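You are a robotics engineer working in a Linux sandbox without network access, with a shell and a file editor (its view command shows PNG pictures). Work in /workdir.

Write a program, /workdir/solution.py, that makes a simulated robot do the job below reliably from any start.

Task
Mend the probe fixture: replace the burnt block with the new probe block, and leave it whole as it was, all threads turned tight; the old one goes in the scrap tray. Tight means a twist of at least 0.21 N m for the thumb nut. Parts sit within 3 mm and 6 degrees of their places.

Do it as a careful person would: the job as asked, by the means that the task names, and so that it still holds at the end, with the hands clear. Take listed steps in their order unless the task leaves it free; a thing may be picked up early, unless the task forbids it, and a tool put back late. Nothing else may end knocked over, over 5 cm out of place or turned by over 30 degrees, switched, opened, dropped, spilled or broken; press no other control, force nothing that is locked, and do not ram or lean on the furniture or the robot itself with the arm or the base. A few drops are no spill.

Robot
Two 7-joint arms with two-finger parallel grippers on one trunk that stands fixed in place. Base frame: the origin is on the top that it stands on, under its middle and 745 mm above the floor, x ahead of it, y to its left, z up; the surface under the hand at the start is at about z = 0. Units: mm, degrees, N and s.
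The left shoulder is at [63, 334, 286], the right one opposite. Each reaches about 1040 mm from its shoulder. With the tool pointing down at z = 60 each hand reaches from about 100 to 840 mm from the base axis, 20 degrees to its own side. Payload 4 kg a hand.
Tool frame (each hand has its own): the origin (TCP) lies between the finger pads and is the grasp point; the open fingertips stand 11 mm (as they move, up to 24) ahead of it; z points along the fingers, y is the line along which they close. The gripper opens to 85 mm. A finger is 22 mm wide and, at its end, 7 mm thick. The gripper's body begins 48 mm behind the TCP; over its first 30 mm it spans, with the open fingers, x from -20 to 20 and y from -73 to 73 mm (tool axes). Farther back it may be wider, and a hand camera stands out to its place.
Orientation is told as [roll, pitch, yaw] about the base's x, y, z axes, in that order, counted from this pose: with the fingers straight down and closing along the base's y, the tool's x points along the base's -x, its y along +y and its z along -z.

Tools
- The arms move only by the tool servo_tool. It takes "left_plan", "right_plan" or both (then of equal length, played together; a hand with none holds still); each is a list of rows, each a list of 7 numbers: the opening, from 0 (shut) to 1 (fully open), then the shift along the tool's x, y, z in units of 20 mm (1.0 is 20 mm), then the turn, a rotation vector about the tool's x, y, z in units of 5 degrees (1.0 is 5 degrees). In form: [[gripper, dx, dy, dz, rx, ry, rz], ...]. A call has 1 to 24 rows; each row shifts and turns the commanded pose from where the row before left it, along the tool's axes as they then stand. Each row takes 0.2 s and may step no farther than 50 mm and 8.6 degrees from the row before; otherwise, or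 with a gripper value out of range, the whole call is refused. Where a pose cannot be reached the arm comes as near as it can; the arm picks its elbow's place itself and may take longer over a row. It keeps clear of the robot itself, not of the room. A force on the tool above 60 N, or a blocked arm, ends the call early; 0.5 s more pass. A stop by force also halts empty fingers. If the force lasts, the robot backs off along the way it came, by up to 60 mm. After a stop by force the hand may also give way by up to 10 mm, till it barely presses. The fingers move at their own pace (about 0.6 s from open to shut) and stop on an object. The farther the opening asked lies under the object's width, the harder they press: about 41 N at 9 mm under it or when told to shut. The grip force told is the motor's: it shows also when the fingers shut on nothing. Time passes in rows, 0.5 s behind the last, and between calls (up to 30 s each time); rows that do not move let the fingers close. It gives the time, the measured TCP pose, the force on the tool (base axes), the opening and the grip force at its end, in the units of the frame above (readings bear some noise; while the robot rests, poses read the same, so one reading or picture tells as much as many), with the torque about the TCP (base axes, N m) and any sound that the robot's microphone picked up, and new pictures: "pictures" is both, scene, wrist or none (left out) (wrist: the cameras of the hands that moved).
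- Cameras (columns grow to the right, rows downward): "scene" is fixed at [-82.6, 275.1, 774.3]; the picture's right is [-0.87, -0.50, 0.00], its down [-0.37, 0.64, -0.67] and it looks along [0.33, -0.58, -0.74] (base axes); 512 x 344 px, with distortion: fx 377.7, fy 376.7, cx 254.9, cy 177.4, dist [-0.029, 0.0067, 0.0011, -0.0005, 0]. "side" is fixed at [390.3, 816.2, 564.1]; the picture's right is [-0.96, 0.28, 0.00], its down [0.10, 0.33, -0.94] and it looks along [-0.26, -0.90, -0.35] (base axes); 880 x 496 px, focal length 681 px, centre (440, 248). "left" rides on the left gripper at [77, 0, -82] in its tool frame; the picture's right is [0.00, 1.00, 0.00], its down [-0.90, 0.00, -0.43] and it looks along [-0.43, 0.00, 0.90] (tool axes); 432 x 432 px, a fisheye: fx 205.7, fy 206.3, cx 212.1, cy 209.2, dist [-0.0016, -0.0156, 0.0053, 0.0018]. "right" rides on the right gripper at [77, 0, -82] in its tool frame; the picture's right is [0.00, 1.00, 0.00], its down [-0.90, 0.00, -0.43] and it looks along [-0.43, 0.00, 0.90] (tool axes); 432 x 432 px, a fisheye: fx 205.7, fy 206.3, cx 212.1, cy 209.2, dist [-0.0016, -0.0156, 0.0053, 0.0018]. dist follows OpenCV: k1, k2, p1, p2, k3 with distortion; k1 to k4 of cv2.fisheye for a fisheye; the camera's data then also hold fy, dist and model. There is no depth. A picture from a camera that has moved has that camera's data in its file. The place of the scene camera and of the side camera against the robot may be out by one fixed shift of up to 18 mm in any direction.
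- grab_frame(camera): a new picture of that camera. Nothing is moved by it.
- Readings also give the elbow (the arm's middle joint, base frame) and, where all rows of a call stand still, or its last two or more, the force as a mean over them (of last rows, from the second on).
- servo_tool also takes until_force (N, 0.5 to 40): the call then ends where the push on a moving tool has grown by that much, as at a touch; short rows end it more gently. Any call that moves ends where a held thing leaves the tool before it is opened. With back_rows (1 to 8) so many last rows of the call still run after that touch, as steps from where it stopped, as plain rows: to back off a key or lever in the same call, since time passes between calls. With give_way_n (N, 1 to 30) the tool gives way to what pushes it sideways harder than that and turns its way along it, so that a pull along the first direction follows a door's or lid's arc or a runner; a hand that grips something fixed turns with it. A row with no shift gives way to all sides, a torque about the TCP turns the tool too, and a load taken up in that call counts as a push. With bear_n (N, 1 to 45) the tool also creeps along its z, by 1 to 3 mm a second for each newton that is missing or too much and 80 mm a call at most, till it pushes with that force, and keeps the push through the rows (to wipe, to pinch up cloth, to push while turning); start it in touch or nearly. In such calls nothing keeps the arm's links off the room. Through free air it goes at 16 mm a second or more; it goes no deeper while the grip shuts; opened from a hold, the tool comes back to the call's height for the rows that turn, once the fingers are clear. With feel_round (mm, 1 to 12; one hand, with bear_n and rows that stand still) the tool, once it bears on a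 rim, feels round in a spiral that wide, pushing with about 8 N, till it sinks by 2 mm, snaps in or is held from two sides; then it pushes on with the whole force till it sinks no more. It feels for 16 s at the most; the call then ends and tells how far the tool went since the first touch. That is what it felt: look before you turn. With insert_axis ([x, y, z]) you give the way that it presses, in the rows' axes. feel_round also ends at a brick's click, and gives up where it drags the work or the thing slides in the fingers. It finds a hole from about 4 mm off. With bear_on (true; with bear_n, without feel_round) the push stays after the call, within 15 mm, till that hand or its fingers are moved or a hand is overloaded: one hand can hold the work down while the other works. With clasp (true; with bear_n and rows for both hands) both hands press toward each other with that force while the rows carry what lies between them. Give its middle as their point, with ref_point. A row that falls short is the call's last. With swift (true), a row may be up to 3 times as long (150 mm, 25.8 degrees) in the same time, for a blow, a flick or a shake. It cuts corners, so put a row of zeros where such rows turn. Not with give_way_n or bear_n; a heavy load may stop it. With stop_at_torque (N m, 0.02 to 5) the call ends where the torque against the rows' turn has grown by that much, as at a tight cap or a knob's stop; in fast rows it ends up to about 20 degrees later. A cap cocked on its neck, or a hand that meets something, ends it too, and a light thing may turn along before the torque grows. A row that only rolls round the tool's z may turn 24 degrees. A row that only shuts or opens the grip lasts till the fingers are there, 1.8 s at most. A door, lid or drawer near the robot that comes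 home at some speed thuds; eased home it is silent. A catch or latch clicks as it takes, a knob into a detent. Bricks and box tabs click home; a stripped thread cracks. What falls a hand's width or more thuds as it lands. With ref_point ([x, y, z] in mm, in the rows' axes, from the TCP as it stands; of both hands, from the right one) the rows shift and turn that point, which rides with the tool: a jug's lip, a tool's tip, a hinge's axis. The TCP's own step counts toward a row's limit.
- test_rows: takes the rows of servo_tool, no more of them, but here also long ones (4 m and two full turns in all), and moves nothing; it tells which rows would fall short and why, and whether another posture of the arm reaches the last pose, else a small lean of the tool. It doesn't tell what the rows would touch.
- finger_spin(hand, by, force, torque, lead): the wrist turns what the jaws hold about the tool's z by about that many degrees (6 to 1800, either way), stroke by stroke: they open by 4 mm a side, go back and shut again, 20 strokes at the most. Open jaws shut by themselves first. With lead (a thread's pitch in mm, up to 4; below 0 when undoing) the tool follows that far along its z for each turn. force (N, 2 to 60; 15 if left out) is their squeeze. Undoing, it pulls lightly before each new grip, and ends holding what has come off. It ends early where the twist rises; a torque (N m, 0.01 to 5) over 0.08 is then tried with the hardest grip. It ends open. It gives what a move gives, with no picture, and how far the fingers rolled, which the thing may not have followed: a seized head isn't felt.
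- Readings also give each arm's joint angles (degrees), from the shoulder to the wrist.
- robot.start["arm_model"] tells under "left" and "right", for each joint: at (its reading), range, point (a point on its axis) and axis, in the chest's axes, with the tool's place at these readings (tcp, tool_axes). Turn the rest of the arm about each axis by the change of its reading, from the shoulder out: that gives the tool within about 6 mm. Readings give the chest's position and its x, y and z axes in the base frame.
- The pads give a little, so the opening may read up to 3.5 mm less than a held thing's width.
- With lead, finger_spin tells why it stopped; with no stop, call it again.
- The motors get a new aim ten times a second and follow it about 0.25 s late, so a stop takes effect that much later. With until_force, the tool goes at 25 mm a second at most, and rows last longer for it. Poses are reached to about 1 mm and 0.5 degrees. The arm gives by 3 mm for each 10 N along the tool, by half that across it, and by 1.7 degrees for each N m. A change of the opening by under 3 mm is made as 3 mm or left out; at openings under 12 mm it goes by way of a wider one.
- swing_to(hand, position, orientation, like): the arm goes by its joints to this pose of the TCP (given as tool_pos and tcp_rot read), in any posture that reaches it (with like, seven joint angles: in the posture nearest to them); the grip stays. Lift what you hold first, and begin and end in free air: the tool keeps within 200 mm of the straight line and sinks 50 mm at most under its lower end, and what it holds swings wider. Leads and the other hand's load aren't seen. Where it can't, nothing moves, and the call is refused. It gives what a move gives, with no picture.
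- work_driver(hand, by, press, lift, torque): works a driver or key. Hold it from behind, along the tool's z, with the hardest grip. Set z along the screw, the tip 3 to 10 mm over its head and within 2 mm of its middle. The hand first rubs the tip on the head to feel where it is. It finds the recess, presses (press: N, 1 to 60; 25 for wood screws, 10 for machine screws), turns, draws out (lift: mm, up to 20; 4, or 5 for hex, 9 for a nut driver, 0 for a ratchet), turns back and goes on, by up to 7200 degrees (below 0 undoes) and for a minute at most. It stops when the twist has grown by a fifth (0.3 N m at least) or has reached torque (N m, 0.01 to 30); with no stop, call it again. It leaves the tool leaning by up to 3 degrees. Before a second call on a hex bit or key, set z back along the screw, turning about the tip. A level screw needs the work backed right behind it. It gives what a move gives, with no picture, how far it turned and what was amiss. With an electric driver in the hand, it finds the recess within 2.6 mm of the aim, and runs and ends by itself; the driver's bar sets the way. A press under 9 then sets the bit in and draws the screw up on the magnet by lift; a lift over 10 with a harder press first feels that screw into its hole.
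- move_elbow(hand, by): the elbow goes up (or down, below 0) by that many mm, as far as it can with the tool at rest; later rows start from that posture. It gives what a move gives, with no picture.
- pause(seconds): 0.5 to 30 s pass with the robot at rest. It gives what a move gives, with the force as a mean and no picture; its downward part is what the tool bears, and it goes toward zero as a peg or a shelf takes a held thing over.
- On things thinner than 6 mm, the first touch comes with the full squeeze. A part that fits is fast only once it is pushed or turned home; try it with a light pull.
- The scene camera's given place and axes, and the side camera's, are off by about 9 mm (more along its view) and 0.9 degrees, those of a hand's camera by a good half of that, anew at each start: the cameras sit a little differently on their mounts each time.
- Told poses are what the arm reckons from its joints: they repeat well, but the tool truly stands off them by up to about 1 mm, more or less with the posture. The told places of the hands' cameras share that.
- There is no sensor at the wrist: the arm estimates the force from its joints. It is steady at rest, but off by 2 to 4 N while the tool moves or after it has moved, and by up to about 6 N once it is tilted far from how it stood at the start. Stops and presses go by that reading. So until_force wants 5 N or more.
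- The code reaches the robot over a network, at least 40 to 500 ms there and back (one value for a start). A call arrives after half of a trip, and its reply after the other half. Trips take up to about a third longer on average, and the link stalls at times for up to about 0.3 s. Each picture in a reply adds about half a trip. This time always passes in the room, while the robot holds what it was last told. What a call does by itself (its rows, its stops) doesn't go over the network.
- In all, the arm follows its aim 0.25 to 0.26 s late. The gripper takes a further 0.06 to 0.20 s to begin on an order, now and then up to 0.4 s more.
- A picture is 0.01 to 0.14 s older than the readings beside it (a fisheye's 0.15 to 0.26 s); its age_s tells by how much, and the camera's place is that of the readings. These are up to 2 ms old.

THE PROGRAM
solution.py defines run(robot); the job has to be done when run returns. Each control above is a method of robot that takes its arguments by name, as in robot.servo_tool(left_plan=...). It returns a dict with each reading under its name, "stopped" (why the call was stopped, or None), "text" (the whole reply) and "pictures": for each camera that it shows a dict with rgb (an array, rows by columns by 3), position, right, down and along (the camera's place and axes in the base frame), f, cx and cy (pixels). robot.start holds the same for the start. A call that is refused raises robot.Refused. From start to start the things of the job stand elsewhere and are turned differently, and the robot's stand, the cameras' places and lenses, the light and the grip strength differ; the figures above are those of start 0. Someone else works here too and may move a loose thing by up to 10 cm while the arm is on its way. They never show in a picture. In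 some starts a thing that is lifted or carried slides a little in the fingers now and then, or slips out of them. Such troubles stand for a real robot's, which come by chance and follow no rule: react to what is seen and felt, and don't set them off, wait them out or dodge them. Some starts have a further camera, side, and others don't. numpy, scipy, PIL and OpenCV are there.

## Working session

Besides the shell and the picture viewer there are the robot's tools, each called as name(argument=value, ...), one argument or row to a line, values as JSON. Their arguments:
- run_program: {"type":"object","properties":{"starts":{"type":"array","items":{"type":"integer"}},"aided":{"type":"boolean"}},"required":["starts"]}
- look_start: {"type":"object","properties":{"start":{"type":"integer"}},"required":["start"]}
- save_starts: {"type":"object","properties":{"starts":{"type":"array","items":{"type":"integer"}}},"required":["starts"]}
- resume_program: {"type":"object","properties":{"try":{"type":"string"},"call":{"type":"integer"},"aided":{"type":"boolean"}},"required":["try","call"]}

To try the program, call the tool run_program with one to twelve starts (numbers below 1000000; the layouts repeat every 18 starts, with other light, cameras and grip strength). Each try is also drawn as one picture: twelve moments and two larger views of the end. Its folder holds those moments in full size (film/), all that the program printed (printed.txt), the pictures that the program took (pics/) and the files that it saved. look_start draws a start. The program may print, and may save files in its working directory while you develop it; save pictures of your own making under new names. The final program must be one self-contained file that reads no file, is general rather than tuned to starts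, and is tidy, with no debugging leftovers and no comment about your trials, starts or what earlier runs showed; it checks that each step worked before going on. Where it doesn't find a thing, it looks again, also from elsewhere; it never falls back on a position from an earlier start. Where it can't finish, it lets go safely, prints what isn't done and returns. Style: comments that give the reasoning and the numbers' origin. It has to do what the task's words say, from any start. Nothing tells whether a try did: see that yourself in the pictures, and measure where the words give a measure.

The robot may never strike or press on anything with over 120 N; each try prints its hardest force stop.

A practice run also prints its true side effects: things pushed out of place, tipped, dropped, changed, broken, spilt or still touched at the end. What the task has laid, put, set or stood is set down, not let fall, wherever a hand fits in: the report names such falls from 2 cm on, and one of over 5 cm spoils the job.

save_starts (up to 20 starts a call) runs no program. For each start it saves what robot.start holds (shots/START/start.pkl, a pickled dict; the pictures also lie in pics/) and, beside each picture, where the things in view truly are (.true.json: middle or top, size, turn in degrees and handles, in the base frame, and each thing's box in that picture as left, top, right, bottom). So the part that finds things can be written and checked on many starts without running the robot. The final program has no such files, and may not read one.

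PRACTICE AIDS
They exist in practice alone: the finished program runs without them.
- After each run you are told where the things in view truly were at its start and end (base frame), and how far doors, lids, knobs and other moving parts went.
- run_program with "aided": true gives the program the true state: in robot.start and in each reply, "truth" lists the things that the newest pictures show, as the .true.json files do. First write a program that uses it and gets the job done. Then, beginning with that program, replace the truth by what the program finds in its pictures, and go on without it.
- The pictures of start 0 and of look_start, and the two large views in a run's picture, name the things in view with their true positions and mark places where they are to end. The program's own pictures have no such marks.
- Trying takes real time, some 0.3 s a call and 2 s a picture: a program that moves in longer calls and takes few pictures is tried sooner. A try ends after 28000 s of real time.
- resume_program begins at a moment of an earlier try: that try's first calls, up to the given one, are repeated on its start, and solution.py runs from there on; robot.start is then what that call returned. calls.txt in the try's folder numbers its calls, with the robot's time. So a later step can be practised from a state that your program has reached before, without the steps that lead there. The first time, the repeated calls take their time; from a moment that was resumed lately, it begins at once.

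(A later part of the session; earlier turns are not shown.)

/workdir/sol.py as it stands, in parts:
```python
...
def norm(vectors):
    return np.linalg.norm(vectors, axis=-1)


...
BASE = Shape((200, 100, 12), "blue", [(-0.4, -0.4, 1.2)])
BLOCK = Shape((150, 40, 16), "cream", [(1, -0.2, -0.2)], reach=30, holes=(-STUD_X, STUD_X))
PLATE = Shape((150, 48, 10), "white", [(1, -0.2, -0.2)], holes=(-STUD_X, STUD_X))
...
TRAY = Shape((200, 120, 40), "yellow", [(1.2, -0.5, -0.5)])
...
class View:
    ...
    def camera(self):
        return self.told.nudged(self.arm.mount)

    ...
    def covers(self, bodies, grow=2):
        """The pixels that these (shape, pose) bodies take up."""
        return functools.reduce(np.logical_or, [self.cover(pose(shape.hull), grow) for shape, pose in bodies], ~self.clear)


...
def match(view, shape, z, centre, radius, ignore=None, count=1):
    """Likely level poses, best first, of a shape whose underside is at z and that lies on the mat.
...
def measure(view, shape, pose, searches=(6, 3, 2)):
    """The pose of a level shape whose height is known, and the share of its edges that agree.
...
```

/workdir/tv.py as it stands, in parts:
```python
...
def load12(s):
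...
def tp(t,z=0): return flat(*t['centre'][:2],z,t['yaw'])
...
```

```bash
cd /workdir && sed -n 1,330p src/p7_job.py
```

```text
# ---------------------------------------------------------------------------------------------
# The job.

TIP_GAP = 2.2    # the fingertips stay this far above a part's underside; the arm is true to 1 mm
NUT_GAP = 4.5    # at a nut they stay higher, as the probe pins stand 4 out of the plate
SPARE = 22.0     # the fingers open so much wider than a part, or half that where room is short
TOUCH = 9.0      # N; the force reading is off by up to 4
SNUG, TIGHT = 0.35, 0.42  # N m; the torque reading is off by up to 0.19, so 0.21 is surely reached
NEAR = 20.0      # the last so many mm to a grip run square to the part's top, however it leans
CARRYING = 24    # mm a row; at 120 mm/s a part that slips out doesn't go far
LEAD = NUT_PITCH / 360


def pinch(shape, lean, gap=TIP_GAP):
    """The tool's pose, in a shape's frame, that holds it by its middle. A finger is 22 wide."""
    tip = fingertip(shape.size[1] - shape.disc)  # a nut is 1 mm less across its flats
    sin, cos = np.sin(np.radians(lean)), np.cos(np.radians(lean))
    return hand_down(0.7 * tip * sin, 0, max(gap, TIP_GAP + 11 * abs(sin)) + tip * cos, 0, lean)


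class Job(Bench):

    # -- Planning

    def grips(self, thing, upright=False):
        """(cost, tool pose in the thing's frame). Leaning and gripping off the middle extend the reach."""
        shape = thing.shape
        # A block on its side is taken above its pins, which reach up to 26.
        gap = {NUT: NUT_GAP, NUT_RIM: 8, BLOCK_SIDE: 29, PLATE_SIDE: 30}.get(shape, TIP_GAP)
        if shape in NUTS:
            leans, shifts = (0,) if upright else (0, 20, -20, 38, -40), (0,)
        else:
            leans, shifts = (0, 10, -10, 20, -20, 30, -30, -40)[:5 if shape in ON_EDGE else 8], (0, 15, -15, 30, -30, 45, -45)
        lifts = (0, 2.5, 5) if thing.place == "astray" and gap < 20 else (0,)  # a shallower grip, to clear what it lies on
        for spin, lean, shift, lift in itertools.product(shape.symmetry, leans, shifts, lifts):
            yield abs(lean) / 12 + abs(shift) / 12 + lift / 2, flat(0, 0, lift, spin) @ pinch(shape, lean, gap).moved([shift, 0, 0])

    def targets(self, thing):
        """(cost, pose) of the ways in which a thing may be let go in its home."""
        if thing.home == "tray":  # a block has 19 to spare at each end and 34 at each side
            return [(abs(x) / 20 + abs(y) / 20, self.tray.pose @ flat(x, y, TRAY_FLOOR, spin))
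                    for x in (0, 10, -10) for y in (0, 12, -12) for spin in (0, 180)]
        # The plate goes back the way round that it was, if that can be done.
        home = self.seat(thing).moved(NUT_TRAVEL * LEAD * UP * (thing.shape is NUT))
        return [(4.0 * bool(spin and thing is self.plate), home.spun(spin)) for spin in thing.shape.symmetry]

    def opening(self, thing, tool):
        """How wide the fingers may open around the thing in this pose; 0 if the hand has no room there."""
        width, bodies = thing.shape.size[1], self.bodies(but=thing)
        tool = tool.moved(2 * UP * (thing.place == "hand"))  # a measured grip may be out by that much
        for spare, heights in ((SPARE, self.room.fixed), (SPARE / 2, self.room.fixed), (SPARE / 3, self.room.snug)):
            points = tool(np.vstack([hand_points(width), hand_points(width + spare)]))
            if (points[:, 2] >= self.room.read(heights, points)).all() and headroom(points[points[:, 2] < 120], bodies) >= 0:
                return width + spare
        return 0

    def effort(self, arm, thing, tool):
        """The arm's strain in a pose and a cost for a tight spot; infinite if the hand can't stand there."""
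        strain = arm.strain(tool)
        opening = strain < np.inf and self.opening(thing, tool)
        return strain + (thing.shape.size[1] + SPARE - opening) / 5 if opening else np.inf

    def ways_home(self, arm, thing, pose, limit):
        """The cheapest (cost, grip) by which an arm takes a thing from a pose straight home."""
        targets, ways = self.targets(thing), []
        for cost, grip in self.grips(thing, upright=True):
            if (strain := arm.strain(pose @ grip)) < np.inf:
                strains = arm.strain(Pose.stack([target @ grip for _, target in targets])) + [last for last, _ in targets]
                ways += [(cost + strain + strains[i], cost + targets[i][0], grip, targets[i][1])
                         for i in np.argsort(strains)[:4] if strains[i] < np.inf]
        at_source, found = functools.cache(lambda grip: self.effort(arm, thing, pose @ grip)), {}
        for _, cost, grip, target in sorted(ways, key=first):
            if len(found) < limit and grip not in found and at_source(grip) < np.inf:
                if (effort := self.effort(arm, thing, target @ grip)) < np.inf:
                    found[grip] = cost + at_source(grip) + effort
        return [(cost, grip) for grip, cost in found.items()]

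    def spots(self, thing, arms):
        """(cost, pose) of bare places within reach of these arms: near the fixture, with room around."""
        leeway = self.room.leeway(self.bodies(but=thing))
        middles = self.room.cells[::4, ::4].reshape(-1, 3)
        outward = middles - self.fixture.p
        cost = norm(outward) / 150 + np.maximum(130 - self.room.read(self.room.openness, middles), 0) / 40
        for arm in arms:
            stretch = np.abs(norm(middles[:, :2] - arm.shoulder[:2]) - 480) / 210
            cost += np.where(stretch < 1, 2 * stretch ** 4, np.inf)
        if thing in self.nuts:  # one that slips rolls on the way it was carried, so that shall not be to the edge
            way = middles - self.seat(thing).p
            cost += norm(way) / 150 + np.maximum(-way[:, 0], 0) / 40
        for other in self.things:  # one shall not lie on the other's way to the fixture
            if other is not thing and other.place == "mat" and not (other.shape.disc and thing.shape.disc):
                way = other.pose.p - self.fixture.p
                apart = np.minimum(np.abs(wrap(bearing(outward) - bearing(way))), 90)
                cost += np.maximum(110 - np.minimum(norm(outward), norm(way)) * np.sin(np.radians(apart)), 0) / 110
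        for stop in thing.stops:
            cost += 4 * (norm(middles - stop) < 70)
        middles, cost = middles[cost < np.inf], cost[cost < np.inf]
        half, options = thing.upright.half, []
        for yaw in [0] if thing.shape.disc else range(0, 180, 15):
            axis = flat(0, 0, 0, yaw)(np.linspace(-1, 1, 7)[:, None] * [half[0] - half[1], 0, 0])
            room = self.room.read(leeway, middles[:, None] + axis).min(1) - half[1]
            total = np.where(room > 12, cost + np.maximum(45 - room, 0) / 10, np.inf)
            for _ in range(12 if thing.shape.disc else 3):
                if len(total) and total.min() < np.inf:
                    best = np.argmin(total)
                    options.append((total[best], flat(*middles[best], yaw)))
                    total[norm(middles - middles[best]) < 40] = np.inf
        return sorted(options, key=first)

    def stations(self, arm, thing):
        """(cost, pose) of places where this arm may set a thing down for an arm to take it home from."""
        options = []
        if thing.shape in (NUT_OVER, NUT_RIM):  # it is only carried to where it can be turned over
            return [(cost + 6 * (thing.shape is NUT_OVER and not self.flips(arm, thing, spot)), spot.spun(spin))
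                    for cost, spot in self.spots(thing, [arm])[:12] for spin in thing.shape.symmetry]
        if thing.shape in ON_EDGE:  # a block tips onto its underside from 23 degrees on, so it is let go leaning by 35
            leaning = Pose([0, thing.shape.height / 2, 0], turn([35, 0, 0])) @ Pose([0, thing.shape.half[1], 0])
            return [(cost, spot.spun(spin) @ leaning) for cost, spot in self.spots(thing, [arm])[:20] for spin in (0, 180)]
        for taker in self.arms:
            for cost, spot in self.spots(thing, {arm, taker})[:12]:
                for onward, _ in self.ways_home(taker, thing, spot, 1):
                    total = cost + onward + self.change(taker, arm) + 4 * (taker in thing.unfit)
                    options += [(total, spot.spun(spin)) for spin in thing.shape.symmetry]
        return options

    def flips(self, arm, nut, pose):
        """(cost, keys) of the ways to stand a nut that lies upside down in this pose on its rim.

        The hand grips it leaning by 44 degrees, which just keeps the camera off the mat, and rolls
        half a turn about its own axis. That turns the nut a quarter while the arm stays where it is.
        The keys are an upright hover, a leaning one, the grip, and the roll at the hover's height.
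        """
        heights, load, ways = self.room.heights(self.bodies(but=nut)), [hand_points(40)], []
        for yaw, way in itertools.product(range(0, 360, 15), (1, -1)):
            low = flat(*pose.p, yaw) @ pinch(NUT_OVER, -44)
            upright, hover = hand_down(*low.p[:2], 70, yaw), low.moved(22 * UP)
            rolled = [hover.nudged([0, 0, 0, 0, 0, way * angle]) for angle in (90, 180)]
            cost = arm.strain(upright) + arm.strain(low) + (arm.twist(low) - 30 * way) ** 2 / 1000
            if cost < 6:
                sweep = Pose.stack(between(upright, [hover, *rolled], 10, 11))
                ends = Pose.stack([low, rolled[1].at_height(low.p[2])])
                if self.room.clearance(heights, load, sweep).min() > 3 and self.room.clearance(heights, load, ends).min() > 0:
                    ways.append((cost, [upright, hover, low, hover, *rolled]))
        return ways

    def change(self, arm, before):
        """The cost of changing arms."""
        return 0 if arm is before else 1 if arm.calibrated else 1.5

    def carry(self, arm, thing, grip, options, before=()):
        """The best of these (cost, pose) options that the arm can carry the thing to, with the way to a hover over it.

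        The way begins where the arm is, or at the end of the keys before it.
        """
        start, load, heights = (before or [arm.aim])[-1], load_of(thing.shape, grip), self.room.heights(self.bodies(but=thing))
        costs = [cost + self.effort(arm, thing, pose @ grip) + abs(arm.twist(pose @ grip) - arm.twist(start)) / 300
                 for cost, pose in options]
        for index in [i for i in np.argsort(costs) if costs[i] < np.inf][:3 if before else 8]:
            pose = options[index][1]
            # Only from above its rim does the camera see all of the tray.
            hover = self.above(pose @ grip, load, heights, TRAY.height + 8 if self.in_tray(thing.shape, pose) else 12)
            if keys := Roadmap(arm, self.room, heights, load, start, hover).way(before, [pose @ grip]):
                return index, keys
        return None, None

    # -- Picking up

    def approach(self, thing, goal):
        """Chooses arm and grip, if possible one that serves the whole way, and hovers over the thing.

        Gives the grip, or None if no hand can take the thing anywhere.
        """
        choices, screwed = [], thing.place in ("fixture", "stud")
        for arm in self.arms:
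            extra = self.change(arm, self.active) + 4 * (arm in thing.unfit)
            if goal != "mat" and thing.shape is thing.upright:
                choices += [(cost + extra, arm, grip, True) for cost, grip in self.ways_home(arm, thing, thing.pose, 8)]
            # Setting the thing down on the way is dear, but better than a poor grip.
            efforts = sorted(((cost + self.effort(arm, thing, thing.pose @ grip), grip)
                              for cost, grip in self.grips(thing, upright=screwed)), key=first)
            detour = (3 if thing.home == "fixture" else 6) + 3 * len(thing.stops) + extra
            choices += [(cost + detour, arm, grip, False) for cost, grip in efforts[:8] if cost < np.inf]
        stations = functools.cache(lambda arm: self.stations(arm, thing))
        for _, arm, grip, direct in sorted(choices, key=first):
            self.use(arm)
            self.calibrate(arm)
            tool = thing.pose @ grip
            arm.opening = self.opening(thing, tool)
            near = thing.pose @ grip.moved(NEAR * UP)
            hover = self.above(near, self.load(arm), self.room.heights(self.bodies()), 0 if thing.shape in ON_EDGE else thing.shape.reach / 2)
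            if keys := self.route(arm, hover, then=[near, tool]):
                lifted = self.above(tool, load_of(thing.shape, grip), self.room.heights(self.bodies(but=thing)))
                if self.carry(arm, thing, grip, self.targets(thing) if direct else stations(arm), [*keys, near, tool, lifted])[1]:
                    thing.direct = direct
                    arm.follow(keys)
                    return grip
        return None

    def nudge(self, thing):
        """Pushes a thing with the shut fingers: a nut on its rim over, anything else out of a tight spot.

        False if no hand has room for that.
        """
        shape, bodies, on_rim = thing.shape, self.bodies(but=thing), thing.shape is NUT_RIM
        middle, hull, leeway = thing.pose(shape.height / 2 * UP), thing.pose(shape.hull), self.room.leeway(bodies)
        # Pushed near its top, a nut on its rim tips after 8 mm, and the fingers pass over it.
        step, travel, z = (180, 22, middle[2] + 9.5) if on_rim else (30 if shape.disc else 90, 45, middle[2] - 2)
        options = []
        for arm, yaw, side in itertools.product(self.arms, range(0, 360, step), (90, -90, 0, 180)):
            way = turn([0, 0, thing.pose.yaw + yaw])[:, 0]
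            behind = middle + way * (((hull - middle) @ way).min() - 19)  # the fingers end 11 from their middle
            start = hand_down(*behind[:2], z + fingertip(0), thing.pose.yaw + yaw + side)
            end = start.moved((travel + 8) * way)
            points = np.vstack([pose(hand_points(0)) for pose in [start, *between(start, [end], 6, 1)]])
            if (points[:, 2] >= self.room.read(self.room.snug, points)).all() and headroom(points, bodies) >= 0:
                room = self.room.read(leeway, middle + 2 * travel * way)
                blocked = headroom(hull + travel * way, bodies, -1) < -4
                gain = min(room, 60) / 20 + np.dot(way, middle - self.fixture.p) / 100 + 5 * (on_rim and yaw == 0)
                options.append((arm.strain(start) + arm.strain(end) + self.change(arm, self.active) + 5 * blocked - gain, arm, start, end))
        for cost, arm, start, end in sorted(options, key=first)[:8]:
            if cost < np.inf:
                self.use(arm)
                arm.opening = 0
                if keys := self.route(arm, self.above(start, self.load(arm), self.room.heights(self.bodies())), then=[start, end]):
                    arm.follow(keys)
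                    if not arm.feel_to(start, TOUCH):
                        arm.feel_to(end, TOUCH)
                        arm.feel_to(arm.aim.toward(start, 0.2), TOUCH)
                    thing.place = None
                    self.rise(arm)
                    return True
        return False

    def stand_up(self, nut):
        """Stands a nut that lies upside down on its rim, to be pushed over. False if no hand has room for that."""
        ways = [(cost + self.change(arm, self.active), arm, keys) for arm in self.arms for cost, keys in self.flips(arm, nut, nut.pose)]
        for _, arm, keys in sorted(ways, key=first)[:10]:
            self.use(arm)
            self.calibrate(arm)
            arm.opening = NUT.size[1] + SPARE / 2
            if way := self.route(arm, keys[0], then=keys[1:]):
                break
        else:
            return False
        arm.follow(way)
        before = nut.pose.p
        if self.remeasure(nut, self.look(arm)):
            upright, hover, low, _, quarter, half = (key.moved(nut.pose.p - before) for key in keys)
            arm.follow([hover])
            if not arm.feel_to(low, TOUCH):
                arm.grip(NUT.size[1] - 12)
            if self.holds(arm, nut):
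                nut.grip, nut.place, nut.direct = nut.pose.inverse() @ arm.pose, "hand", False
                arm.follow([hover, hover, quarter, half])
                arm.feel_to(half.at_height(low.p[2] - 4), TOUCH)
                arm.grip(NUT.size[1] + SPARE / 2)
                nut.place = None
                arm.follow([key.moved(12 * UP) for key in (half, half, quarter, hover)])
            nut.place = None
            arm.follow([hover.moved(12 * UP), upright])
        return True

    def holds(self, arm, thing):
        """The pads give, so the opening reads up to 3.5 less than the thing's width."""
        return -5.5 < arm.width - thing.shape.size[1] < 3

    def pick(self, thing, goal):
        if thing.shape is NUT_RIM and self.nudge(thing) or thing.shape is NUT_OVER and thing.place == "mat" and self.stand_up(thing):
            return
        grip, on_fixture = self.approach(thing, goal), thing.place in ("fixture", "stud")
        if grip is None:
            if on_fixture or not self.nudge(thing):
                if thing.place == "astray":
                    thing.place = None
                    thing.decoys += [thing.pose.p] * (thing.pose.p[2] > 20)
                raise Trouble(f"no hand can get at the {thing.name}")
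            return
        arm, view = self.active, self.look(self.active)
        if on_fixture:
            self.remeasure_fixture(view)
        elif not self.remeasure(thing, view):
            print(f"The {thing.name} has been moved.")
            return
        self.review(view)
        near, tool = thing.pose @ grip.moved(NEAR * UP), thing.pose @ grip
        arm.follow([near.at_height(arm.aim.p[2])])
        if arm.feel_to(tool, TOUCH, via=[near]):
            if thing.place != "astray" or arm.pose.p[2] > tool.p[2] + 5:
                thing.place = thing.place if on_fixture else None
                raise Trouble(f"a finger met something on the way down to the {thing.name}")
            arm.follow([arm.aim.moved(1.5 * UP)])  # that is what it lies on; its height was only judged by eye
        if on_fixture and thing.shape is NUT:
            self.unscrew(arm, thing)
        else:
            if thing.place == "mat":
                pose, agree = measure(self.look(arm), thing.shape, thing.pose)
                debug("between", round(agree, 2), np.round(pose.gap(thing.pose), 1))
                if agree < 0.35 or norm(pose.p - thing.pose.p) > 5:
                    raise Trouble(f"the {thing.name} is no longer between the fingers")
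            arm.grip(thing.shape.size[1] - 12)  # 9 under the width gives the hardest squeeze
        if not self.holds(arm, thing):
            thing.place = None
            raise Trouble(f"the fingers closed to {arm.width:.0f} mm on the {thing.name}")
        held = thing.pose.inverse() @ arm.pose
        if thing.shape.disc:  # from here on a nut's axes are the hand's
            held, grip = (flat(0, 0, 0, -pose.yaw) @ pose for pose in (held, grip))
        # The fingers centre the thing and square it up; only its place along them is as seen.
        thing.grip = Pose(held.p * [1, 0, 1], grip.R)
        self.lift(arm, thing)

    def lift(self, arm, thing):
        """Lifts the gripped thing to a hover, slowly as long as it may be on a stud or caught."""
        source, start, thing.place = thing.place, arm.aim, "hand"
        hover = self.above(start, self.load(arm), self.room.heights(self.bodies()))
        if source == "mat":
            thing.stops.append(thing.pose.p)
        elif arm.feel_to(hover.moved(-10 * UP), 15):
            arm.feel_to(start, TOUCH)
            arm.grip(thing.shape.size[1] + SPARE / 2)
            threaded = thing.shape is NUT and norm(thing.pose.p - self.seat(thing).p) < 12
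            thing.place = "stud" if threaded else source if source == "fixture" else None
            raise Trouble(f"the {thing.name} does not come free")
        arm.follow([hover])

    # -- Threads

    def stroke_range(self, arm, nut):
        """How far the hand can roll on its stud, clockwise and anticlockwise of where it is.
```

```bash
cd /workdir && sed -n 331,600p src/p7_job.py
```

```text
        The span is a multiple of 30 degrees, so that the fingers meet the nut's twelve flats.
        """
        limits = []
        for way in (-1, 1):
            angles = list(itertools.takewhile(
                lambda a: abs(arm.twist(arm.aim) + a) < 140 and self.effort(arm, nut, arm.aim.spun(a)) < np.inf,
                range(way * 10, way * 181, way * 10)))
            limits.append(next((a for a in angles[::-1] if arm.obstacle([arm.aim.spun(a / 2), arm.aim.spun(a)]) is None), 0))
        span = min((limits[1] - limits[0]) // 30 * 30, 180)
        if span < 60:
            nut.unfit.add(arm)
            raise Trouble("the hand has no room to turn the nut")
        low = np.clip(-arm.twist(arm.aim) - span / 2, limits[0], limits[1] - span)
        return low, low + span

    def stroke(self, arm, angle, rise, squeeze, back=True, **options):
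        """Shuts on the nut and turns it, then opens and turns back. Gives why it stopped, if it did."""
        arm.opening = NUT.size[1] - squeeze
        rows = arm.still() + arm.roll(angle, rise)
        if back:
            arm.opening = NUT.size[1] + SPARE / 2
            rows += arm.still() + arm.roll(-angle)
        return arm.play(rows, **options)

    def unscrew(self, arm, nut):
        """Turns a nut off its thread and ends holding it."""
        low, high = self.stroke_range(arm, nut)
        arm.play(arm.roll(low))
        nut.place, left = "stud", max(NUT_TRAVEL - (nut.pose.p[2] - SEAT[NUT]) / LEAD, 0)
        # Most of a turn too many does no harm, as the free nut spins on the stud's tip.
        count = int(np.ceil((left + 250) / (high - low)))
        for i in range(count):
            rise = LEAD * np.clip(left - i * (high - low), 0, high - low)
            stopped = self.stroke(arm, high - low, rise, 14, back=i < count - 1)
            if stopped:
                raise Trouble(stopped)
            nut.pose = nut.pose.moved(rise * UP)

    def tighten(self, arm):
        """Turns the nut by small steps with the hardest grip. True once it is tight.

        At rest the torque reads steadily. A weak hand may slip before it reads enough; that shows
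        as the nut's corners push the fingers apart, and takes well over the twist asked for.
        """
        arm.grip(0)
        narrowest = arm.width
        for _ in range(15):
            arm.play(arm.roll(-3))
            narrowest = min(narrowest, arm.width)
            if arm.reading("ft_torque")[2] >= TIGHT or arm.width > narrowest + 0.8:
                arm.play(arm.roll(-3))  # one step more for a margin
                debug("tight", arm.reading("ft_torque")[2], arm.width - narrowest)
                return True
        return False

    def screw_on(self, arm, nut):
        """Turns the nut, which rests on its stud's tip, down and tight."""
        lowest = SEAT[NUT] + NUT_GAP + fingertip(NUT.size[1] - 1)
        centre = hand_down(*nut.pose.p[:2], lowest + NUT_TRAVEL * LEAD, arm.aim.yaw)
        arm.follow([centre])
        low, high = self.stroke_range(arm, nut)
        arm.play(arm.roll(high))
        arm.grip(NUT.size[1] - 7)
        if not self.holds(arm, nut):
            nut.place = None
            raise Trouble("the nut has not stayed on its stud")
        turned, tight = 0, False
        while not tight:
            if turned > 1.5 * NUT_TRAVEL:
                raise Trouble("the nut turns and turns without coming tight")
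            # At first the hand sinks 1 mm more than the thread, to press the nut into its start.
            sink = np.clip(arm.aim.p[2] - lowest, 0, (high - low) * LEAD + (turned < 300))
            stopped = self.stroke(arm, low - high, -sink, 7, stop_at_torque=SNUG)
            if stopped and "torque" not in stopped:
                raise Trouble(stopped)
            angle = (centre.yaw + high - arm.pose.yaw + 20) % 360 - 20
            turned += angle if stopped else high - low
            nut.pose = self.seat(nut).moved(max(NUT_TRAVEL - turned, 0) * LEAD * UP)
            if stopped or turned > NUT_TRAVEL + 200:
                if stopped:  # a stop may also be the reading's noise; back by whole flats, and try it
                    arm.grip(NUT.size[1] + SPARE / 2)
                    arm.play(arm.roll(angle // 30 * 30))
                tight = self.tighten(arm)
                debug("turned", turned, tight)
                arm.grip(NUT.size[1] + SPARE / 2)
                if not tight:
                    turned += 45
                    arm.follow(arm.arc(arm.aim, centre.spun(high).at_height(max(arm.aim.p[2], lowest))))
        if turned < NUT_TRAVEL - 450:
            raise Trouble(f"the nut jammed after {turned:.0f} degrees")
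        nut.pose, nut.place = self.seat(nut), "fixture"

    # -- Putting down

    def measure_grip(self, arm, thing):
        """Measures how the thing sits in the fingers. Gives the picture, with the thing left out."""
        view = arm.look()
        if not self.holds(arm, thing):
            raise Trouble(f"the {thing.name} has slipped out")
        spread = [0.7, 0.5, 3, 0, 2, 0] if thing.shape.disc else [6, 1.5, 3, 1, 5, 1.5]
        fits = []
        # The fingers let it slide between them and tip about the line along which they close.
        for shift, drop, tip in itertools.product((0, 8, -8), (0, 5), (0, 9, -9)):
            fits.append(fit_pose([view], thing.shape, view.tool.nudged([shift, 0, drop, 0, tip, 0]) @ thing.grip.inverse(), spread))
            if fits[-1][1] > 0.75:
                break
        pose, agree = max(fits, key=lambda fit: fit[1])
        change = (view.tool @ thing.grip.inverse()).inverse() @ pose; debug("grip", thing.name, np.round(change.p, 1), np.round(turn_of(change.R), 1), round(agree, 2), len(fits))
        if agree > 0.5:
            thing.grip = pose.inverse() @ view.tool
        view.clear &= ~view.cover((view.tool @ thing.grip.inverse())(thing.shape.hull), 4)
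        return view

    def underside(self, arm, thing):
        return (arm.pose @ thing.grip.inverse()).p[2]

    def let_go(self, arm, thing, pose, place):
        arm.grip(self.opening(thing, arm.aim) or thing.shape.size[1] + SPARE / 2)
        thing.pose, thing.place = pose, place

    def rise(self, arm, least=25):
        """Lifts the hand clear. While a part is lost that is higher than it can lean on the fixture."""
        if any(thing.place is None for thing in self.things):
            least = max(least, 125 - arm.aim.p[2])
        arm.follow([self.above(arm.aim, self.load(arm), self.room.heights(self.bodies()), least)])

    def lower_onto(self, arm, thing, target):
        """Lowers the held thing till it touches. Gives how far above the target that was."""
        tool = target @ thing.grip
        hover = self.above(tool, self.load(arm), self.room.heights(self.bodies()), 10)
        arm.follow([tool.at_height(max(hover.p[2], arm.aim.p[2]))])
        arm.feel_to(tool.moved(-5 * UP), TOUCH)
        return self.underside(arm, thing) - target.p[2]

    def set_aside(self, arm, thing):
        """Sets the held thing on bare mat, where an arm can take it home from."""
        options = self.stations(arm, thing)
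        index, keys = self.carry(arm, thing, thing.grip, options)
        if keys is None:
            raise Trouble(f"there is no room to set the {thing.name} down")
        arm.follow(keys, CARRYING)
        spot = options[index][1]
        self.review(self.measure_grip(arm, thing))
        if headroom(spot(thing.shape.hull), self.bodies(), 5) < 0 or self.lower_onto(arm, thing, spot) > 7:  # the plate is 10 thick
            thing.stops.append(spot.p)
            raise Trouble(f"something lies where the {thing.name} was to go")
        self.let_go(arm, thing, spot, None if thing.shape in ON_EDGE else "mat")  # from its edge it rolls or tips
        if spot.tilt > 10:
            arm.feel_to(arm.aim.moved(NEAR * spot.R[:, 2]), 15)
        self.rise(arm)
        if thing.place:
            self.remeasure(thing, self.look(arm))

    def put_home(self, arm, thing):
        index, keys = self.carry(arm, thing, thing.grip, self.targets(thing))
        if keys is None:
            thing.direct = False
            return
        arm.follow(keys, CARRYING)
        view = self.measure_grip(arm, thing)
        if thing.home == "fixture":
            self.remeasure_fixture(view)
        elif not self.remeasure(self.tray, view):
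            print("The scrap tray has been moved.")
            return
        target = self.targets(thing)[index][1]
        if self.effort(arm, thing, target @ thing.grip) == np.inf:
            thing.direct = False
            raise Trouble(f"the {thing.name} has slid in the fingers and is gripped anew")
        short = self.lower_onto(arm, thing, target)
        debug("short", round(short, 1))
        for options in ({}, {"feel_round": 4}):  # it may stand on a stud's tip or on the shoulder under it
            if short > 2.5 and thing.home == "fixture":
                arm.press(**options)
                arm.feel_to(arm.aim.moved(-3 * UP), 5)  # a stop at a touch also takes back what is left of the spiral
                short = self.underside(arm, thing) - target.p[2]
                debug("felt", round(short, 1))
        if short > (2.5 if thing.home == "fixture" else 6):
            thing.direct = False
            raise Trouble(f"the {thing.name} does not go all the way down and is gripped anew")
        self.let_go(arm, thing, target, "stud" if thing.shape is NUT else thing.home)
        if thing.shape is NUT:
            self.screw_on(arm, thing)
        self.rise(arm)
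        pose, agree = fit_pose([self.look(arm)], thing.shape, thing.pose, [2, 2, 2, 1, 1, 2])
        debug("check", thing.name, np.round((thing.pose.inverse() @ pose).p, 1), np.round(thing.pose.gap(pose), 1), round(agree, 2))
        if thing.shape is not NUT and (agree < 0.4 or norm(pose.p - thing.pose.p) > 5):
            thing.place = None
            raise Trouble(f"the {thing.name} is not seen where it was put")

    # -- The whole

    def back_off(self, thing):
        """After a trouble: takes stock of what the hand holds, and lifts it clear."""
        arm = self.active
        if thing.place == "hand" and not self.holds(arm, thing):
            thing.pose, thing.place = arm.pose @ thing.grip.inverse(), None
        if thing.place != "hand":
            arm.grip(max(arm.opening, thing.shape.size[1] + SPARE / 2))
        self.rise(arm, least=0)

    def bring(self, thing, goal):
        """Gets a thing to the mat or its home, whatever befalls it on the way."""
        troubles = []
        for _ in range(30):
            if thing.place == goal:
                print(f"The {thing.name} is {'in' if goal == 'tray' else 'on'} the {goal}.")
                return
            try:
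                if goal == "tray" and self.tray.place is None:
                    self.search(self.tray)
                elif thing.place is None:
                    self.search(thing)
                elif thing.place != "hand":
                    self.pick(thing, goal)
                elif thing.direct:
                    self.put_home(self.active, thing)
                else:
                    self.set_aside(self.active, thing)
            except Trouble as trouble:
                print(f"Trouble with the {thing.name}: {trouble}.")
                with contextlib.suppress(Trouble):
                    self.back_off(thing)
                troubles.append(str(trouble))
                if troubles.count(str(trouble)) == 3:
                    break
        raise Trouble(f"the {thing.name} could not be brought to the {goal}")

    def mend(self):
        self.survey()
        for thing in (*self.nuts, self.plate):
            self.bring(thing, "mat")
        for thing in (self.burnt, self.fresh, self.plate, *self.nuts):
            self.bring(thing, thing.home)

    def finish(self):
        """Leaves the hand empty and clear. A part that is still held is set down, if need be right below."""
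        arm, thing = self.active, self.held
        if thing:
            with contextlib.suppress(Trouble):
                self.set_aside(arm, thing)
        with contextlib.suppress(Trouble):
            if self.held:
                arm.feel_to(arm.aim.at_height(0), TOUCH)
                self.let_go(arm, thing, arm.pose @ thing.grip.inverse(), "astray")
            if arm:
                self.rise(arm)
                self.retire(arm)


def run(robot):
    job = Job(robot)
    try:
        job.mend()
    except Trouble as trouble:
        print(f"Giving up: {trouble}.")
    job.finish()
    undone = [thing for thing in job.things if thing.home and thing.place != thing.home]
    for thing in undone:
        print(f"Not done: the {thing.name} has not been {'tightened' if thing.shape is NUT else 'put in its place'}.")
    if not undone:
        print("The fixture is mended.")
```

```bash
cd /workdir && cat tv.py | head -60; echo ------; cat dev_solution.py; echo ------; cat spy.py; echo ------; cat exp2.py; echo -----; cat exp3.py
```

```text
import sys,glob,pickle,time; sys.path.insert(0,'/workdir')
from sol import *
from devlib import rpy2R
from PIL import Image
class FA:
    def __init__(s,n): s.name=n; s.mount=np.zeros(6); s.casts=[]
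def load12(s):
    arms={h:FA(h) for h in('left','right')}; V=[]; T={}
    st=pickle.load(open(f'shots/{s}/start.pkl','rb'))
    for i in range(9):
        c,last=pickle.load(open(f'runs/012_start{s}/p{i:03d}.pkl','rb'))
        for t in last['truth']:
            if 'centre' in t: T[t['name']]=t
        h=min(arms,key=lambda h:norm(np.array(last[h+'_tool_pos'])-c['position'])); a=arms[h]
        a.pose=Pose(last[h+'_tool_pos'],rpy2R(last[h+'_tcp_rot'])); a.width=last[h+'_grip_width']
        V.append(View(c,a))
    return V,T,arms
def tp(t,z=0): return flat(*t['centre'][:2],z,t['yaw'])
def err(p,t): return np.round([*(p.p-t.p)[:2],wrap(p.yaw-t.yaw,180)],2).tolist()
def draw(v,items,sc=2,edges=True):
    im=np.clip(v.rgb*100,0,255).astype(np.uint8); im[~v.clear]//=2; im=cv2.resize(im,None,fx=sc,fy=sc,interpolation=cv2.INTER_CUBIC)
    for sh,p in items:
        for u in v.project(p(sh.points)): cv2.circle(im,tuple(((u+.5)*sc-.5).round().astype(int).tolist()),0,(255,0,255),-1)
        if edges:
            e=find_edges(v,sh,p,2,sh.contrasts[0])
            for u in e.pixels[e.found]: cv2.circle(im,tuple(((u+.5)*sc-.5).round().astype(int).tolist()),1,(255,0,0),-1)
    return im
------
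import sys; sys.path.insert(0,'/workdir')
import spy
def run(robot): spy.dev(robot)
------
import sys, os, time, pickle, builtins, traceback, random, numpy as np
class Spy:
    def __init__(s,robot):
        s.r=robot; s.start=robot.start; s.Refused=robot.Refused; s.f=open('log.txt','w'); s.n=0; s.t=0; s.truth={}; s.rp=open('replies.pkl','wb'); pickle.dump(dict(robot.start),s.rp)
        s.drop=0; s.job=None; s.dropped={}; s.rng=random.Random(os.getcwd()); s.only=''; s.most=2
    def log(s,*a): s.f.write(' '.join(map(str,a))+'\n'); s.f.flush()
    def inject(s,name,kw,fr):
        """dev only: opens the fingers in mid-carry, to collect falls for testing the recovery"""
        th=s.job and s.job.held
        if not(s.drop and th and name=='servo_tool' and fr[-1]=='follow' and len(fr)==2 and fr[0] in('put_home','set_aside')) or s.only not in th.name: return None
        k=next(k for k in kw if k.endswith('plan')); rows=kw[k]; key=(id(th),fr[0])
        if len(rows)<4 or s.dropped.get(key,0)>=s.most or s.rng.random()>s.drop: return None
        s.dropped[key]=s.dropped.get(key,0)+1
        # a row near the fixture is the more telling
        a=s.job.active; p=a.aim; w=[]
        for r in rows:
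            p=p.nudged(np.multiply(r[1:],[20,20,20,5,5,5])); w.append(1+4*(np.linalg.norm((p.p-s.job.fixture.p)[:2])<130))
        i=s.rng.choices(range(len(rows)),w)[0]; i=max(i-1,0); o=(th.shape.size[1]+6)/85
        new=rows[:i]+[[o]+r[1:] for r in rows[i:i+2]]
        s.r.servo_tool(**{k:new}); r=dict(s.r.servo_tool(**{k:[[o,0,0,0,0,0,0]]}))
        r[k[:-5]+'_grip_width']=th.shape.size[1]-12; r['stopped']='INJECTED drop %d'%sum(s.dropped.values()); return r
    def __getattr__(s,name):
        def call(**kw):
            s.n+=1; fr=[f.name for f in traceback.extract_stack()[:-1] if f.filename.endswith('sol.py') and not f.name.startswith('<') and f.name not in('__call__','run','mend','bring','play')]
            try: r=s.inject(name,kw,fr) or getattr(s.r,name)(**kw)
            except s.Refused as e: s.log(s.n,name,'REFUSED',e); raise
            pickle.dump((name,r),s.rp); s.rp.flush()
            h='left' if 'left_plan' in kw or 'left' in (kw.get('camera'),kw.get('hand')) else 'right'
            o={k:v for k,v in kw.items() if not k.endswith('plan') and k not in('camera','hand','position','orientation','like')}
            if name=='test_rows':
                if 'every row' not in r['text']: s.log(s.n,'/'.join(fr),'TEST',r['text'][:260].replace('\n',' '))
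            else:
                s.t=r.get('time',s.t)
                tr=''
                if 'truth' in r:
                    for t in r['truth']:
                        if 'centre' in t and name=='grab_frame' and t['name'][:5] in('thumb','guide','probe','burnt','scrap'):
                            tr+=f" {t['name'].split()[0]}{t['centre']}{t['yaw']:.0f}/{t['tilt']}".replace(', ',',').replace('.0,',',').replace('.0]',']')
                snd=[f'{k}={v}' for k,v in r.items() if 'sound' in k or 'heard' in k]
                s.log(s.n,s.t,'/'.join(fr),h[0],len(kw.get(h+'_plan',[])),o or '',r.get(h+'_tool_pos'),r.get(h+'_tcp_rot'),'F',r.get(h+'_wrist_force'),'Tz',r.get(h+'_ft_torque',[0,0,0])[2],'w',r.get(h+'_grip_width'),'STOP '+r['stopped'] if r['stopped'] else '',*snd,tr)
            return r
        return call
def dev(robot,quiet=True,body=None,drop=0,only='',most=2):
    sys.path.insert(0,'/workdir'); import shutil; shutil.copy('/workdir/sol.py','sol_used.py'); import sol
    spy=Spy(robot); spy.drop,spy.only,spy.most=drop,only,most; t0=time.time(); notes=[]
    def pr(*a):
        m=' '.join(map(str,a)); spy.log('##',m)
        if (not quiet or m.startswith(('Trouble','Not','The fixture','Giving')) or 'moved' in m) and 'INJECTED' not in m: notes.append(f'[{spy.n}] '+m.replace('Trouble with the ','')[:110])
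    sol.print=pr; sol.debug=lambda *a: spy.log('#.',*a)
    init=sol.Job.__init__
    def i2(self,r): init(self,r); spy.job=self
    sol.Job.__init__=i2
    try: (body or sol.run)(spy)
    except Exception: spy.log(traceback.format_exc()); notes.append(traceback.format_exc()[-500:])
    j=spy.job; pickle.dump({a.name:a.mount for a in j.arms},open('mount.pkl','wb'))
    builtins.print('\n'.join(notes[:3]+notes[3:][-3:] if quiet else notes)); builtins.print('sim',spy.t,'real',round(time.time()-t0),'injected',sum(spy.dropped.values()))
------
# dev: takes parts off, then drops one again and again on its way between fixture and mat, and lets the program recover
import sys,random,os,re; sys.path.insert(0,'/workdir')
import numpy as np
def make(which,rounds):
  def body(spy):
    import sol
    from sol import Trouble,UP,flat
    j=sol.Job(spy); j.survey(); rng=random.Random(os.getcwd()); res=[]
    w=which(int(re.findall(r'\d+',os.getcwd())[-1])) if callable(which) else which
    spy.log('#. CWD',os.getcwd())
    try:
        order={'nut':j.nuts[:1],'nut2':j.nuts[1:],'plate':[*j.nuts,j.plate],'burnt':[*j.nuts,j.plate],'fresh':[*j.nuts,j.plate]}[w]
        for t in order: j.bring(t,'mat')
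        if w=='fresh': j.bring(j.burnt,'tray')
        th={'nut':j.nuts[0],'nut2':j.nuts[1],'plate':j.plate,'burnt':j.burnt,'fresh':j.fresh}[w]
        for k in range(rounds):
            th.stops=[]; home=th.home; th.home='fixture'
            if th.place=='fixture': j.bring(th,'mat')
            for _ in range(12):
                try:
                    if th.place=='hand': 
                        if th.direct: break
                        j.set_aside(j.active,th)
                    elif th.place is None: j.search(th)
                    else: j.pick(th,th.home)
                except Trouble as e: sol.print('Trouble',e); j.back_off(th)
            else: raise Trouble('loop')
            arm=j.active
            i,keys=j.carry(arm,th,th.grip,j.targets(th)); th.home=home
            if keys is None: j.set_aside(arm,th); continue
            poses=sol.between(arm.aim,keys,sol.CARRYING,7.8); n=max(len(poses)-rng.choice([0,1,1,2,2,3,3,4,5,6]),1); rows=arm.rows(poses[:n]); out=rng.random()<.5 and w!='fresh' or w=='burnt'
            o=(th.shape.size[1]+6)/85
            try:
                if out:   # on the way out: from over its seat back along the way
                    arm.follow(keys,sol.CARRYING); back=poses[::-1][1:len(poses)-n+3] or poses[-1:]; rows=arm.rows(back)
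                rows=rows[:-2]+[[o]+r[1:] for r in rows[-2:]]
                arm.play(rows)
            except Trouble: pass
            arm.opening=o*85; arm.play(arm.still(3))
            spy.log('#. DROP',k,np.round(arm.pose.p)); th.pose,th.place=arm.pose@th.grip.inverse(),None
            t0=spy.t; j.back_off(th)
            if w=='burnt': th.home='fixture'
            j.search(th)
            if th.place!='fixture': j.bring(th,'mat')
            th.home=home; res.append(round(spy.t-t0))
    except Trouble as e: res.append(str(e)[:80])
    print(w,res); j.finish()
  return body
-----
import sys; sys.path.insert(0,'/workdir')
import numpy as np
def body(spy):
    import sol
    from sol import Trouble,UP,flat,hand_down,fingertip,between,bearing,norm
    j=sol.Job(spy); j.survey(); j.bring(j.nuts[0],'mat'); arm=j.active
    for th,x,lean,force in ((j.nuts[0],0,0,6),(j.nuts[0],0,-25,6),(j.nuts[0],0,25,10),(j.fresh,50,0,6),(j.fresh,-50,-25,6),(j.fresh,50,25,10)):
        pt=th.pose([x,0,th.shape.height]); lee=j.room.leeway(j.bodies(but=th)); opts=[]
        for yaw in range(0,360,30) if th.shape.disc else (90,270):
            way=sol.turn([0,0,th.pose.yaw+yaw])[:,0]
            for a in j.arms:
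                P=hand_down(*pt,bearing(way)+180*(lean<0),lean).nudged([0,0,-fingertip(0),0,0,0]).moved(11*abs(np.sin(np.radians(lean)))*UP)
                opts.append((a.strain(P)+(a is not j.active)*3-j.room.read(lee,pt+30*way)/10,a,P,way))
        for c,arm,P,way in sorted(opts,key=sol.first):
            if c==np.inf: break
            j.use(arm); arm.opening=0; keys=j.route(arm,P.moved(30*UP),then=[P,P.moved(30*way)])
            if keys:
                arm.follow(keys); arm.look(); t=arm.feel_to(P.moved(-5*UP),6)
                r=arm.play(arm.rows(between(arm.aim,[arm.aim.moved(30*way)],5,5)),bear_n=force); arm.aim=arm.pose
                arm.follow([arm.aim.moved(30*UP)]); old=th.pose; v=arm.look(); j.search(th)
                print(th.name,lean,force,t,r,np.round(th.pose([x,0,0])-old([x,0,0])),np.round(30*way)); break
    j.finish()
```

```bash
cd /workdir && cat tnut.py; echo -----; cat mock.py | head -120; echo ----; cat lg.sh ev.sh; ls runs | sed 's/_.*//' | uniq -c | tr '\n' ' '; nproc
```

```text
from nutdata import *
import sol,types
S=allstates(); rng=np.random.default_rng(1)
sol.debug=lambda *a: notes.append(a)
class B(Bench):
    def __init__(s): pass
    def bodies(s,but=None): return s.bs
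for run,vs,c,t,ax in S:
    notes=[]; vs=vs[-3:]; b=B(); T={x['name']:x for n,v,TT in views(run) for x in TT if x['name']!='thumb nut'} if run!=globals().get('lr') else T; lr=run
    b.bs=[(NAMES[k],flat(*x['centre'][:2],0,x['yaw']) if k=='scrap tray' else tpose(x)) for k,x in T.items()]
    nut=Thing('n',NUT); P=b.examine_nut(nut,vs,c+rng.normal(size=3)*8)
    print(run[-7:],f'tilt{t:4.0f} ->',P and (f'{P.tilt:3.0f}','over' if nut.shape is NUT_OVER else 'up  ',np.round(P([0,0,8])-c,1).tolist()),*notes[0][2:],notes[1][1] if len(notes)>1 else '')
-----
# kinematic mock without pictures: planning only. State comes from a replay of an old run.
import sys,time,pickle,replay,numpy as np,sol
from sol import *
from devlib import R2rpy,rpy2R
class Mock:
    class Refused(Exception): pass
    def __init__(s,rd): s.start=dict(rd); s.rd=dict(rd); s.job=None; s.path=0
    def test_rows(s,**k): return dict(text='every row is in reach',stopped=None)
    def move_elbow(s,**k): return {**s.rd,'stopped':None}
    def swing_to(s,hand,position,orientation,like): s.rd[hand+'_tool_pos']=position; s.rd[hand+'_tcp_rot']=orientation; return {**s.rd,'stopped':None}
    def servo_tool(s,**k):
        h='left' if 'left_plan' in k else 'right'; p=Pose(s.rd[h+'_tool_pos'],rpy2R(s.rd[h+'_tcp_rot']))
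        for r in k[h+'_plan']: p=p.nudged(np.multiply(r[1:],[20,20,20,5,5,5]))
        s.rd[h+'_tool_pos']=p.p.tolist(); s.rd[h+'_tcp_rot']=R2rpy(p.R).tolist(); s.rd[h+'_grip_width']=85*r[0]; return {**s.rd,'stopped':None}
class J(Job):
    def look(s,arm): return None
    def calibrate(s,arm): arm.calibrated=True
    def remeasure_fixture(s,v): pass
    def review(s,v): pass
    def remeasure(s,t,v): return True
    def measure_grip(s,a,t): pass
    def holds(s,a,t): return True
    def unscrew(s,a,n): print('   range',s.stroke_range(a,n))
    def screw_on(s,a,n): print('   range',s.stroke_range(a,n)); n.pose=s.seat(n); n.place='fixture'
    def lower_onto(s,a,t,target): a.follow([target@t.grip]); return 0
    def let_go(s,a,t,pose,place): Job.let_go(s,a,t,pose,place); print('  ',t.name,a.name,place,np.round(t.pose.p[:2]),round(t.pose.yaw),'lean',round(180-a.pose.tilt),'t',round(time.time()-T0))
    def survey(s): pass
def make(run,n):
    m,o=replay.replay(run,n); j=J(Mock(o.link.readings))
    cv=lambda p:p and Pose(p.p,p.R)
    j.fixture=cv(o.fixture); j.room.seen,j.room.pale=o.room.seen,o.room.pale
    for a,b in zip(j.things,o.things): a.pose,a.place=cv(b.pose),b.place
    for t in (*j.nuts,j.plate,j.burnt): t.pose,t.place=j.seat(t),'fixture'
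    v=View(o.link.robot.start['pictures']['left'],j.arms[0]); v.clear[:]=False; j.room.take_in(v,j.bodies()); j.room.take_in=lambda *a:None
    for a,b in zip(j.arms,o.arms): a.parked=b.parked
    j.active=j.arms[o.active.name=='right']; j.active.calibrated=True
    return j
if __name__=='__main__':
    sol.fit_pose=sol.measure=lambda v,sh,p,*a:(p,1)
    for run,n in zip(sys.argv[1::2],sys.argv[2::2]):
        j=make(run,int(n)); T0=time.time(); print(run); sol.print=lambda *a: print(*a) if 'Trouble' in a[0] else None
        try: j.mend()
        except Trouble as t: print('FAIL',t)
----
#!/bin/bash
# lg.sh run_start from to [width]
awk -v a=$2 -v b=$3 '{ if ($1+0>0) n=$1+0; if (n>=a && n<=b) print }' /workdir/runs/$1/log.txt | sed 's/, /,/g; s/stopped in row//; s/(left hand)//; s/(right hand)//; s/; the commanded pose[a-zA-Z ,'"'"']*//; s/the force on the tool changed by as much as was asked/force/; s/hand would fall short//' | cut -c1-${4:-200}
#!/bin/bash
# ev.sh run from to : notes and pictures with the truth of one thing (regex), tests counted
awk -v a=$2 -v b=$3 '{ if ($1+0>0) n=$1+0; if (n>=a && n<=b) print }' /workdir/runs/$1/log.txt | python3 -c "
import sys,re
k=sys.argv[1]; t=0; last=''
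for l in sys.stdin:
    if ' TEST ' in l: t+=1; continue
    if l.startswith('#'): print(l.strip()[:120]); continue
    w=l.split()
    if len(w)<4: continue
    m=re.search(r'\[([-\d., ]+)\] \[([-\d., ]+)\] F',l)
    if m: last='@%.0f,%.0f,%.0f'%eval(m[1])+'/%.0f'%eval(m[2])[2]+' w'+re.search(r' w ([\d.]+)',l)[1]
    if 'STOP' in l and 'as much as' not in l and 'torque' not in l: print(w[0],w[2],last,l[l.index('STOP'):].strip()[:110])
    if 'None None' in l: print(w[0],w[2].replace('/look',''),w[3],last,*re.findall(r'(?:%s)\[\S+'%k,l),f'({t} tests failed)' if t else ''); t=0
" "${4:-zzz}"
      1 002       1 003       1 004       1 005       1 006       1 007       1 008       1 009       1 010       1 011      12 012       3 013       1 014       1 015       8 016       1 017       1 018       6 019       4 020       4 021       4 022       4 023       8 024       4 025       2 026 2
```

```bash
cd /workdir && ls -d runs/012_* | tr '\n' ' ' && cat > t9.py <<'EOF'
from tv import *
import re
for d in sorted(glob.glob('runs/012_start*')):
    s=int(re.findall(r'\d+',d)[-1]); V,T,arms=load12(s)
    out=[]
    fx=[t for k,t in T.items() if 'fixture' in k][0]
    for name,shape in (('fixture',BASE),('probe block',BLOCK),('scrap tray',TRAY)):
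        t=fx if name=='fixture' else T[name]; P=tp(t); good=bad=0; worst=9; bsc=0
        for v in V:
            ign=None if shape is BASE else v.covers([(BASE,tp(fx)),(BLOCK,tp(fx,24)),(PLATE,tp(fx,40))])
            g=match(v,shape,0,v.camera.p,min(1.6*v.camera.p[2],600),ign,count=3 if shape is not BASE else 1)
            fits=[(sc,*measure(v,shape,gu)) for sc,gu in g if sc>0.3]; v.arm.mount[:]=0
            b=max([(sc+ag,p) for sc,p,ag in fits if ag>0.45],key=first,default=None)
            if b:
                if norm((b[1].p-P.p)[:2])<15: good+=1; worst=min(worst,b[0])
                else: bad+=1; bsc=max(bsc,b[0])
        out.append(f'{name[:7]} {good}/{bad} w{worst:.2f} b{bsc:.2f}')
    print(s,' | '.join(out))
EOF
time python3 t9.py
```

```text
runs/012_start0 runs/012_start1 runs/012_start11 runs/012_start14 runs/012_start2 runs/012_start3 runs/012_start4 runs/012_start5 runs/012_start6 runs/012_start7 runs/012_start8 runs/012_start9 Traceback (most recent call last):
  File "/workdir/t9.py", line 6, in <module>
    fx=[t for k,t in T.items() if 'fixture' in k][0]
       ~~~~~~~~~~~~~~~~~~~~~~~~~~~~~~~~~~~~~~~~~~^^^
IndexError: list index out of range

real	0m0.982s
user	0m0.657s
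sys	0m0.219s
```

```bash
cd /workdir && python3 -c "
from tv import *
V,T,a=load12(0)
for k,t in T.items(): print(k,t.get('centre'),t.get('yaw'),t.get('size'))
"
```

```text
probe block [124.0, -62.0, 15.0] -50.0 [150.0, 40.0, 30.0]
guide plate [177.0, -265.0, 45.0] -90.0 [150.0, 48.0, 10.0]
thumb nut [177.0, -327.0, 58.0] -90.0 [30.0, 30.0, 16.0]
burnt block [177.0, -265.0, 39.0] -90.0 [150.0, 40.0, 30.0]
leaflet [453.0, -293.0, 133.0] -104.0 [420.0, 193.0, 265.0]
small probe carton [547.0, 155.0, 50.0] -86.0 [180.0, 130.0, 100.0]
scrap tray [133.0, -581.0, 20.0] -98.0 [200.0, 120.0, 40.0]
long red sleeve [165.0, 329.0, 20.0] -90.0 [7.0, 7.0, 20.0]
```

```bash
cd /workdir && sed -i "s/fx=\[t for k,t in T.items() if 'fixture' in k\]\[0\]/fx=T['guide plate']/" t9.py && time python3 t9.py
```

```text
0 fixture 9/0 w1.48 b0.00 | probe b 6/0 w1.42 b0.00 | scrap t 2/2 w1.61 b1.28
1 fixture 8/0 w1.30 b0.00 | probe b 5/2 w1.48 b1.59 | scrap t 3/1 w0.99 b1.17
11 fixture 9/0 w1.27 b0.00 | probe b 9/0 w1.33 b0.00 | scrap t 4/3 w1.39 b1.68
14 fixture 9/0 w1.39 b0.00 | probe b 9/0 w1.41 b0.00 | scrap t 4/2 w1.36 b1.41
2 fixture 9/0 w1.30 b0.00 | probe b 6/0 w1.01 b0.00 | scrap t 3/0 w1.09 b0.00
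3 fixture 9/0 w1.47 b0.00 | probe b 9/0 w1.37 b0.00 | scrap t 2/2 w1.70 b1.29
4 fixture 9/0 w1.34 b0.00 | probe b 7/0 w0.99 b0.00 | scrap t 4/2 w1.27 b1.35
5 fixture 9/0 w1.43 b0.00 | probe b 8/0 w1.46 b0.00 | scrap t 2/3 w1.65 b1.38
6 fixture 8/1 w1.25 b1.38 | probe b 7/1 w1.49 b1.45 | scrap t 3/1 w1.34 b1.30
7 fixture 9/0 w1.57 b0.00 | probe b 9/0 w0.83 b0.00 | scrap t 3/2 w1.45 b1.34
8 fixture 9/0 w1.38 b0.00 | probe b 7/0 w1.41 b0.00 | scrap t 2/2 w1.35 b1.48
9 fixture 9/0 w1.27 b0.00 | probe b 8/0 w1.44 b0.00 | scrap t 2/2 w1.52 b1.49
real	0m47.960s
user	0m45.875s
sys	0m0.319s
```

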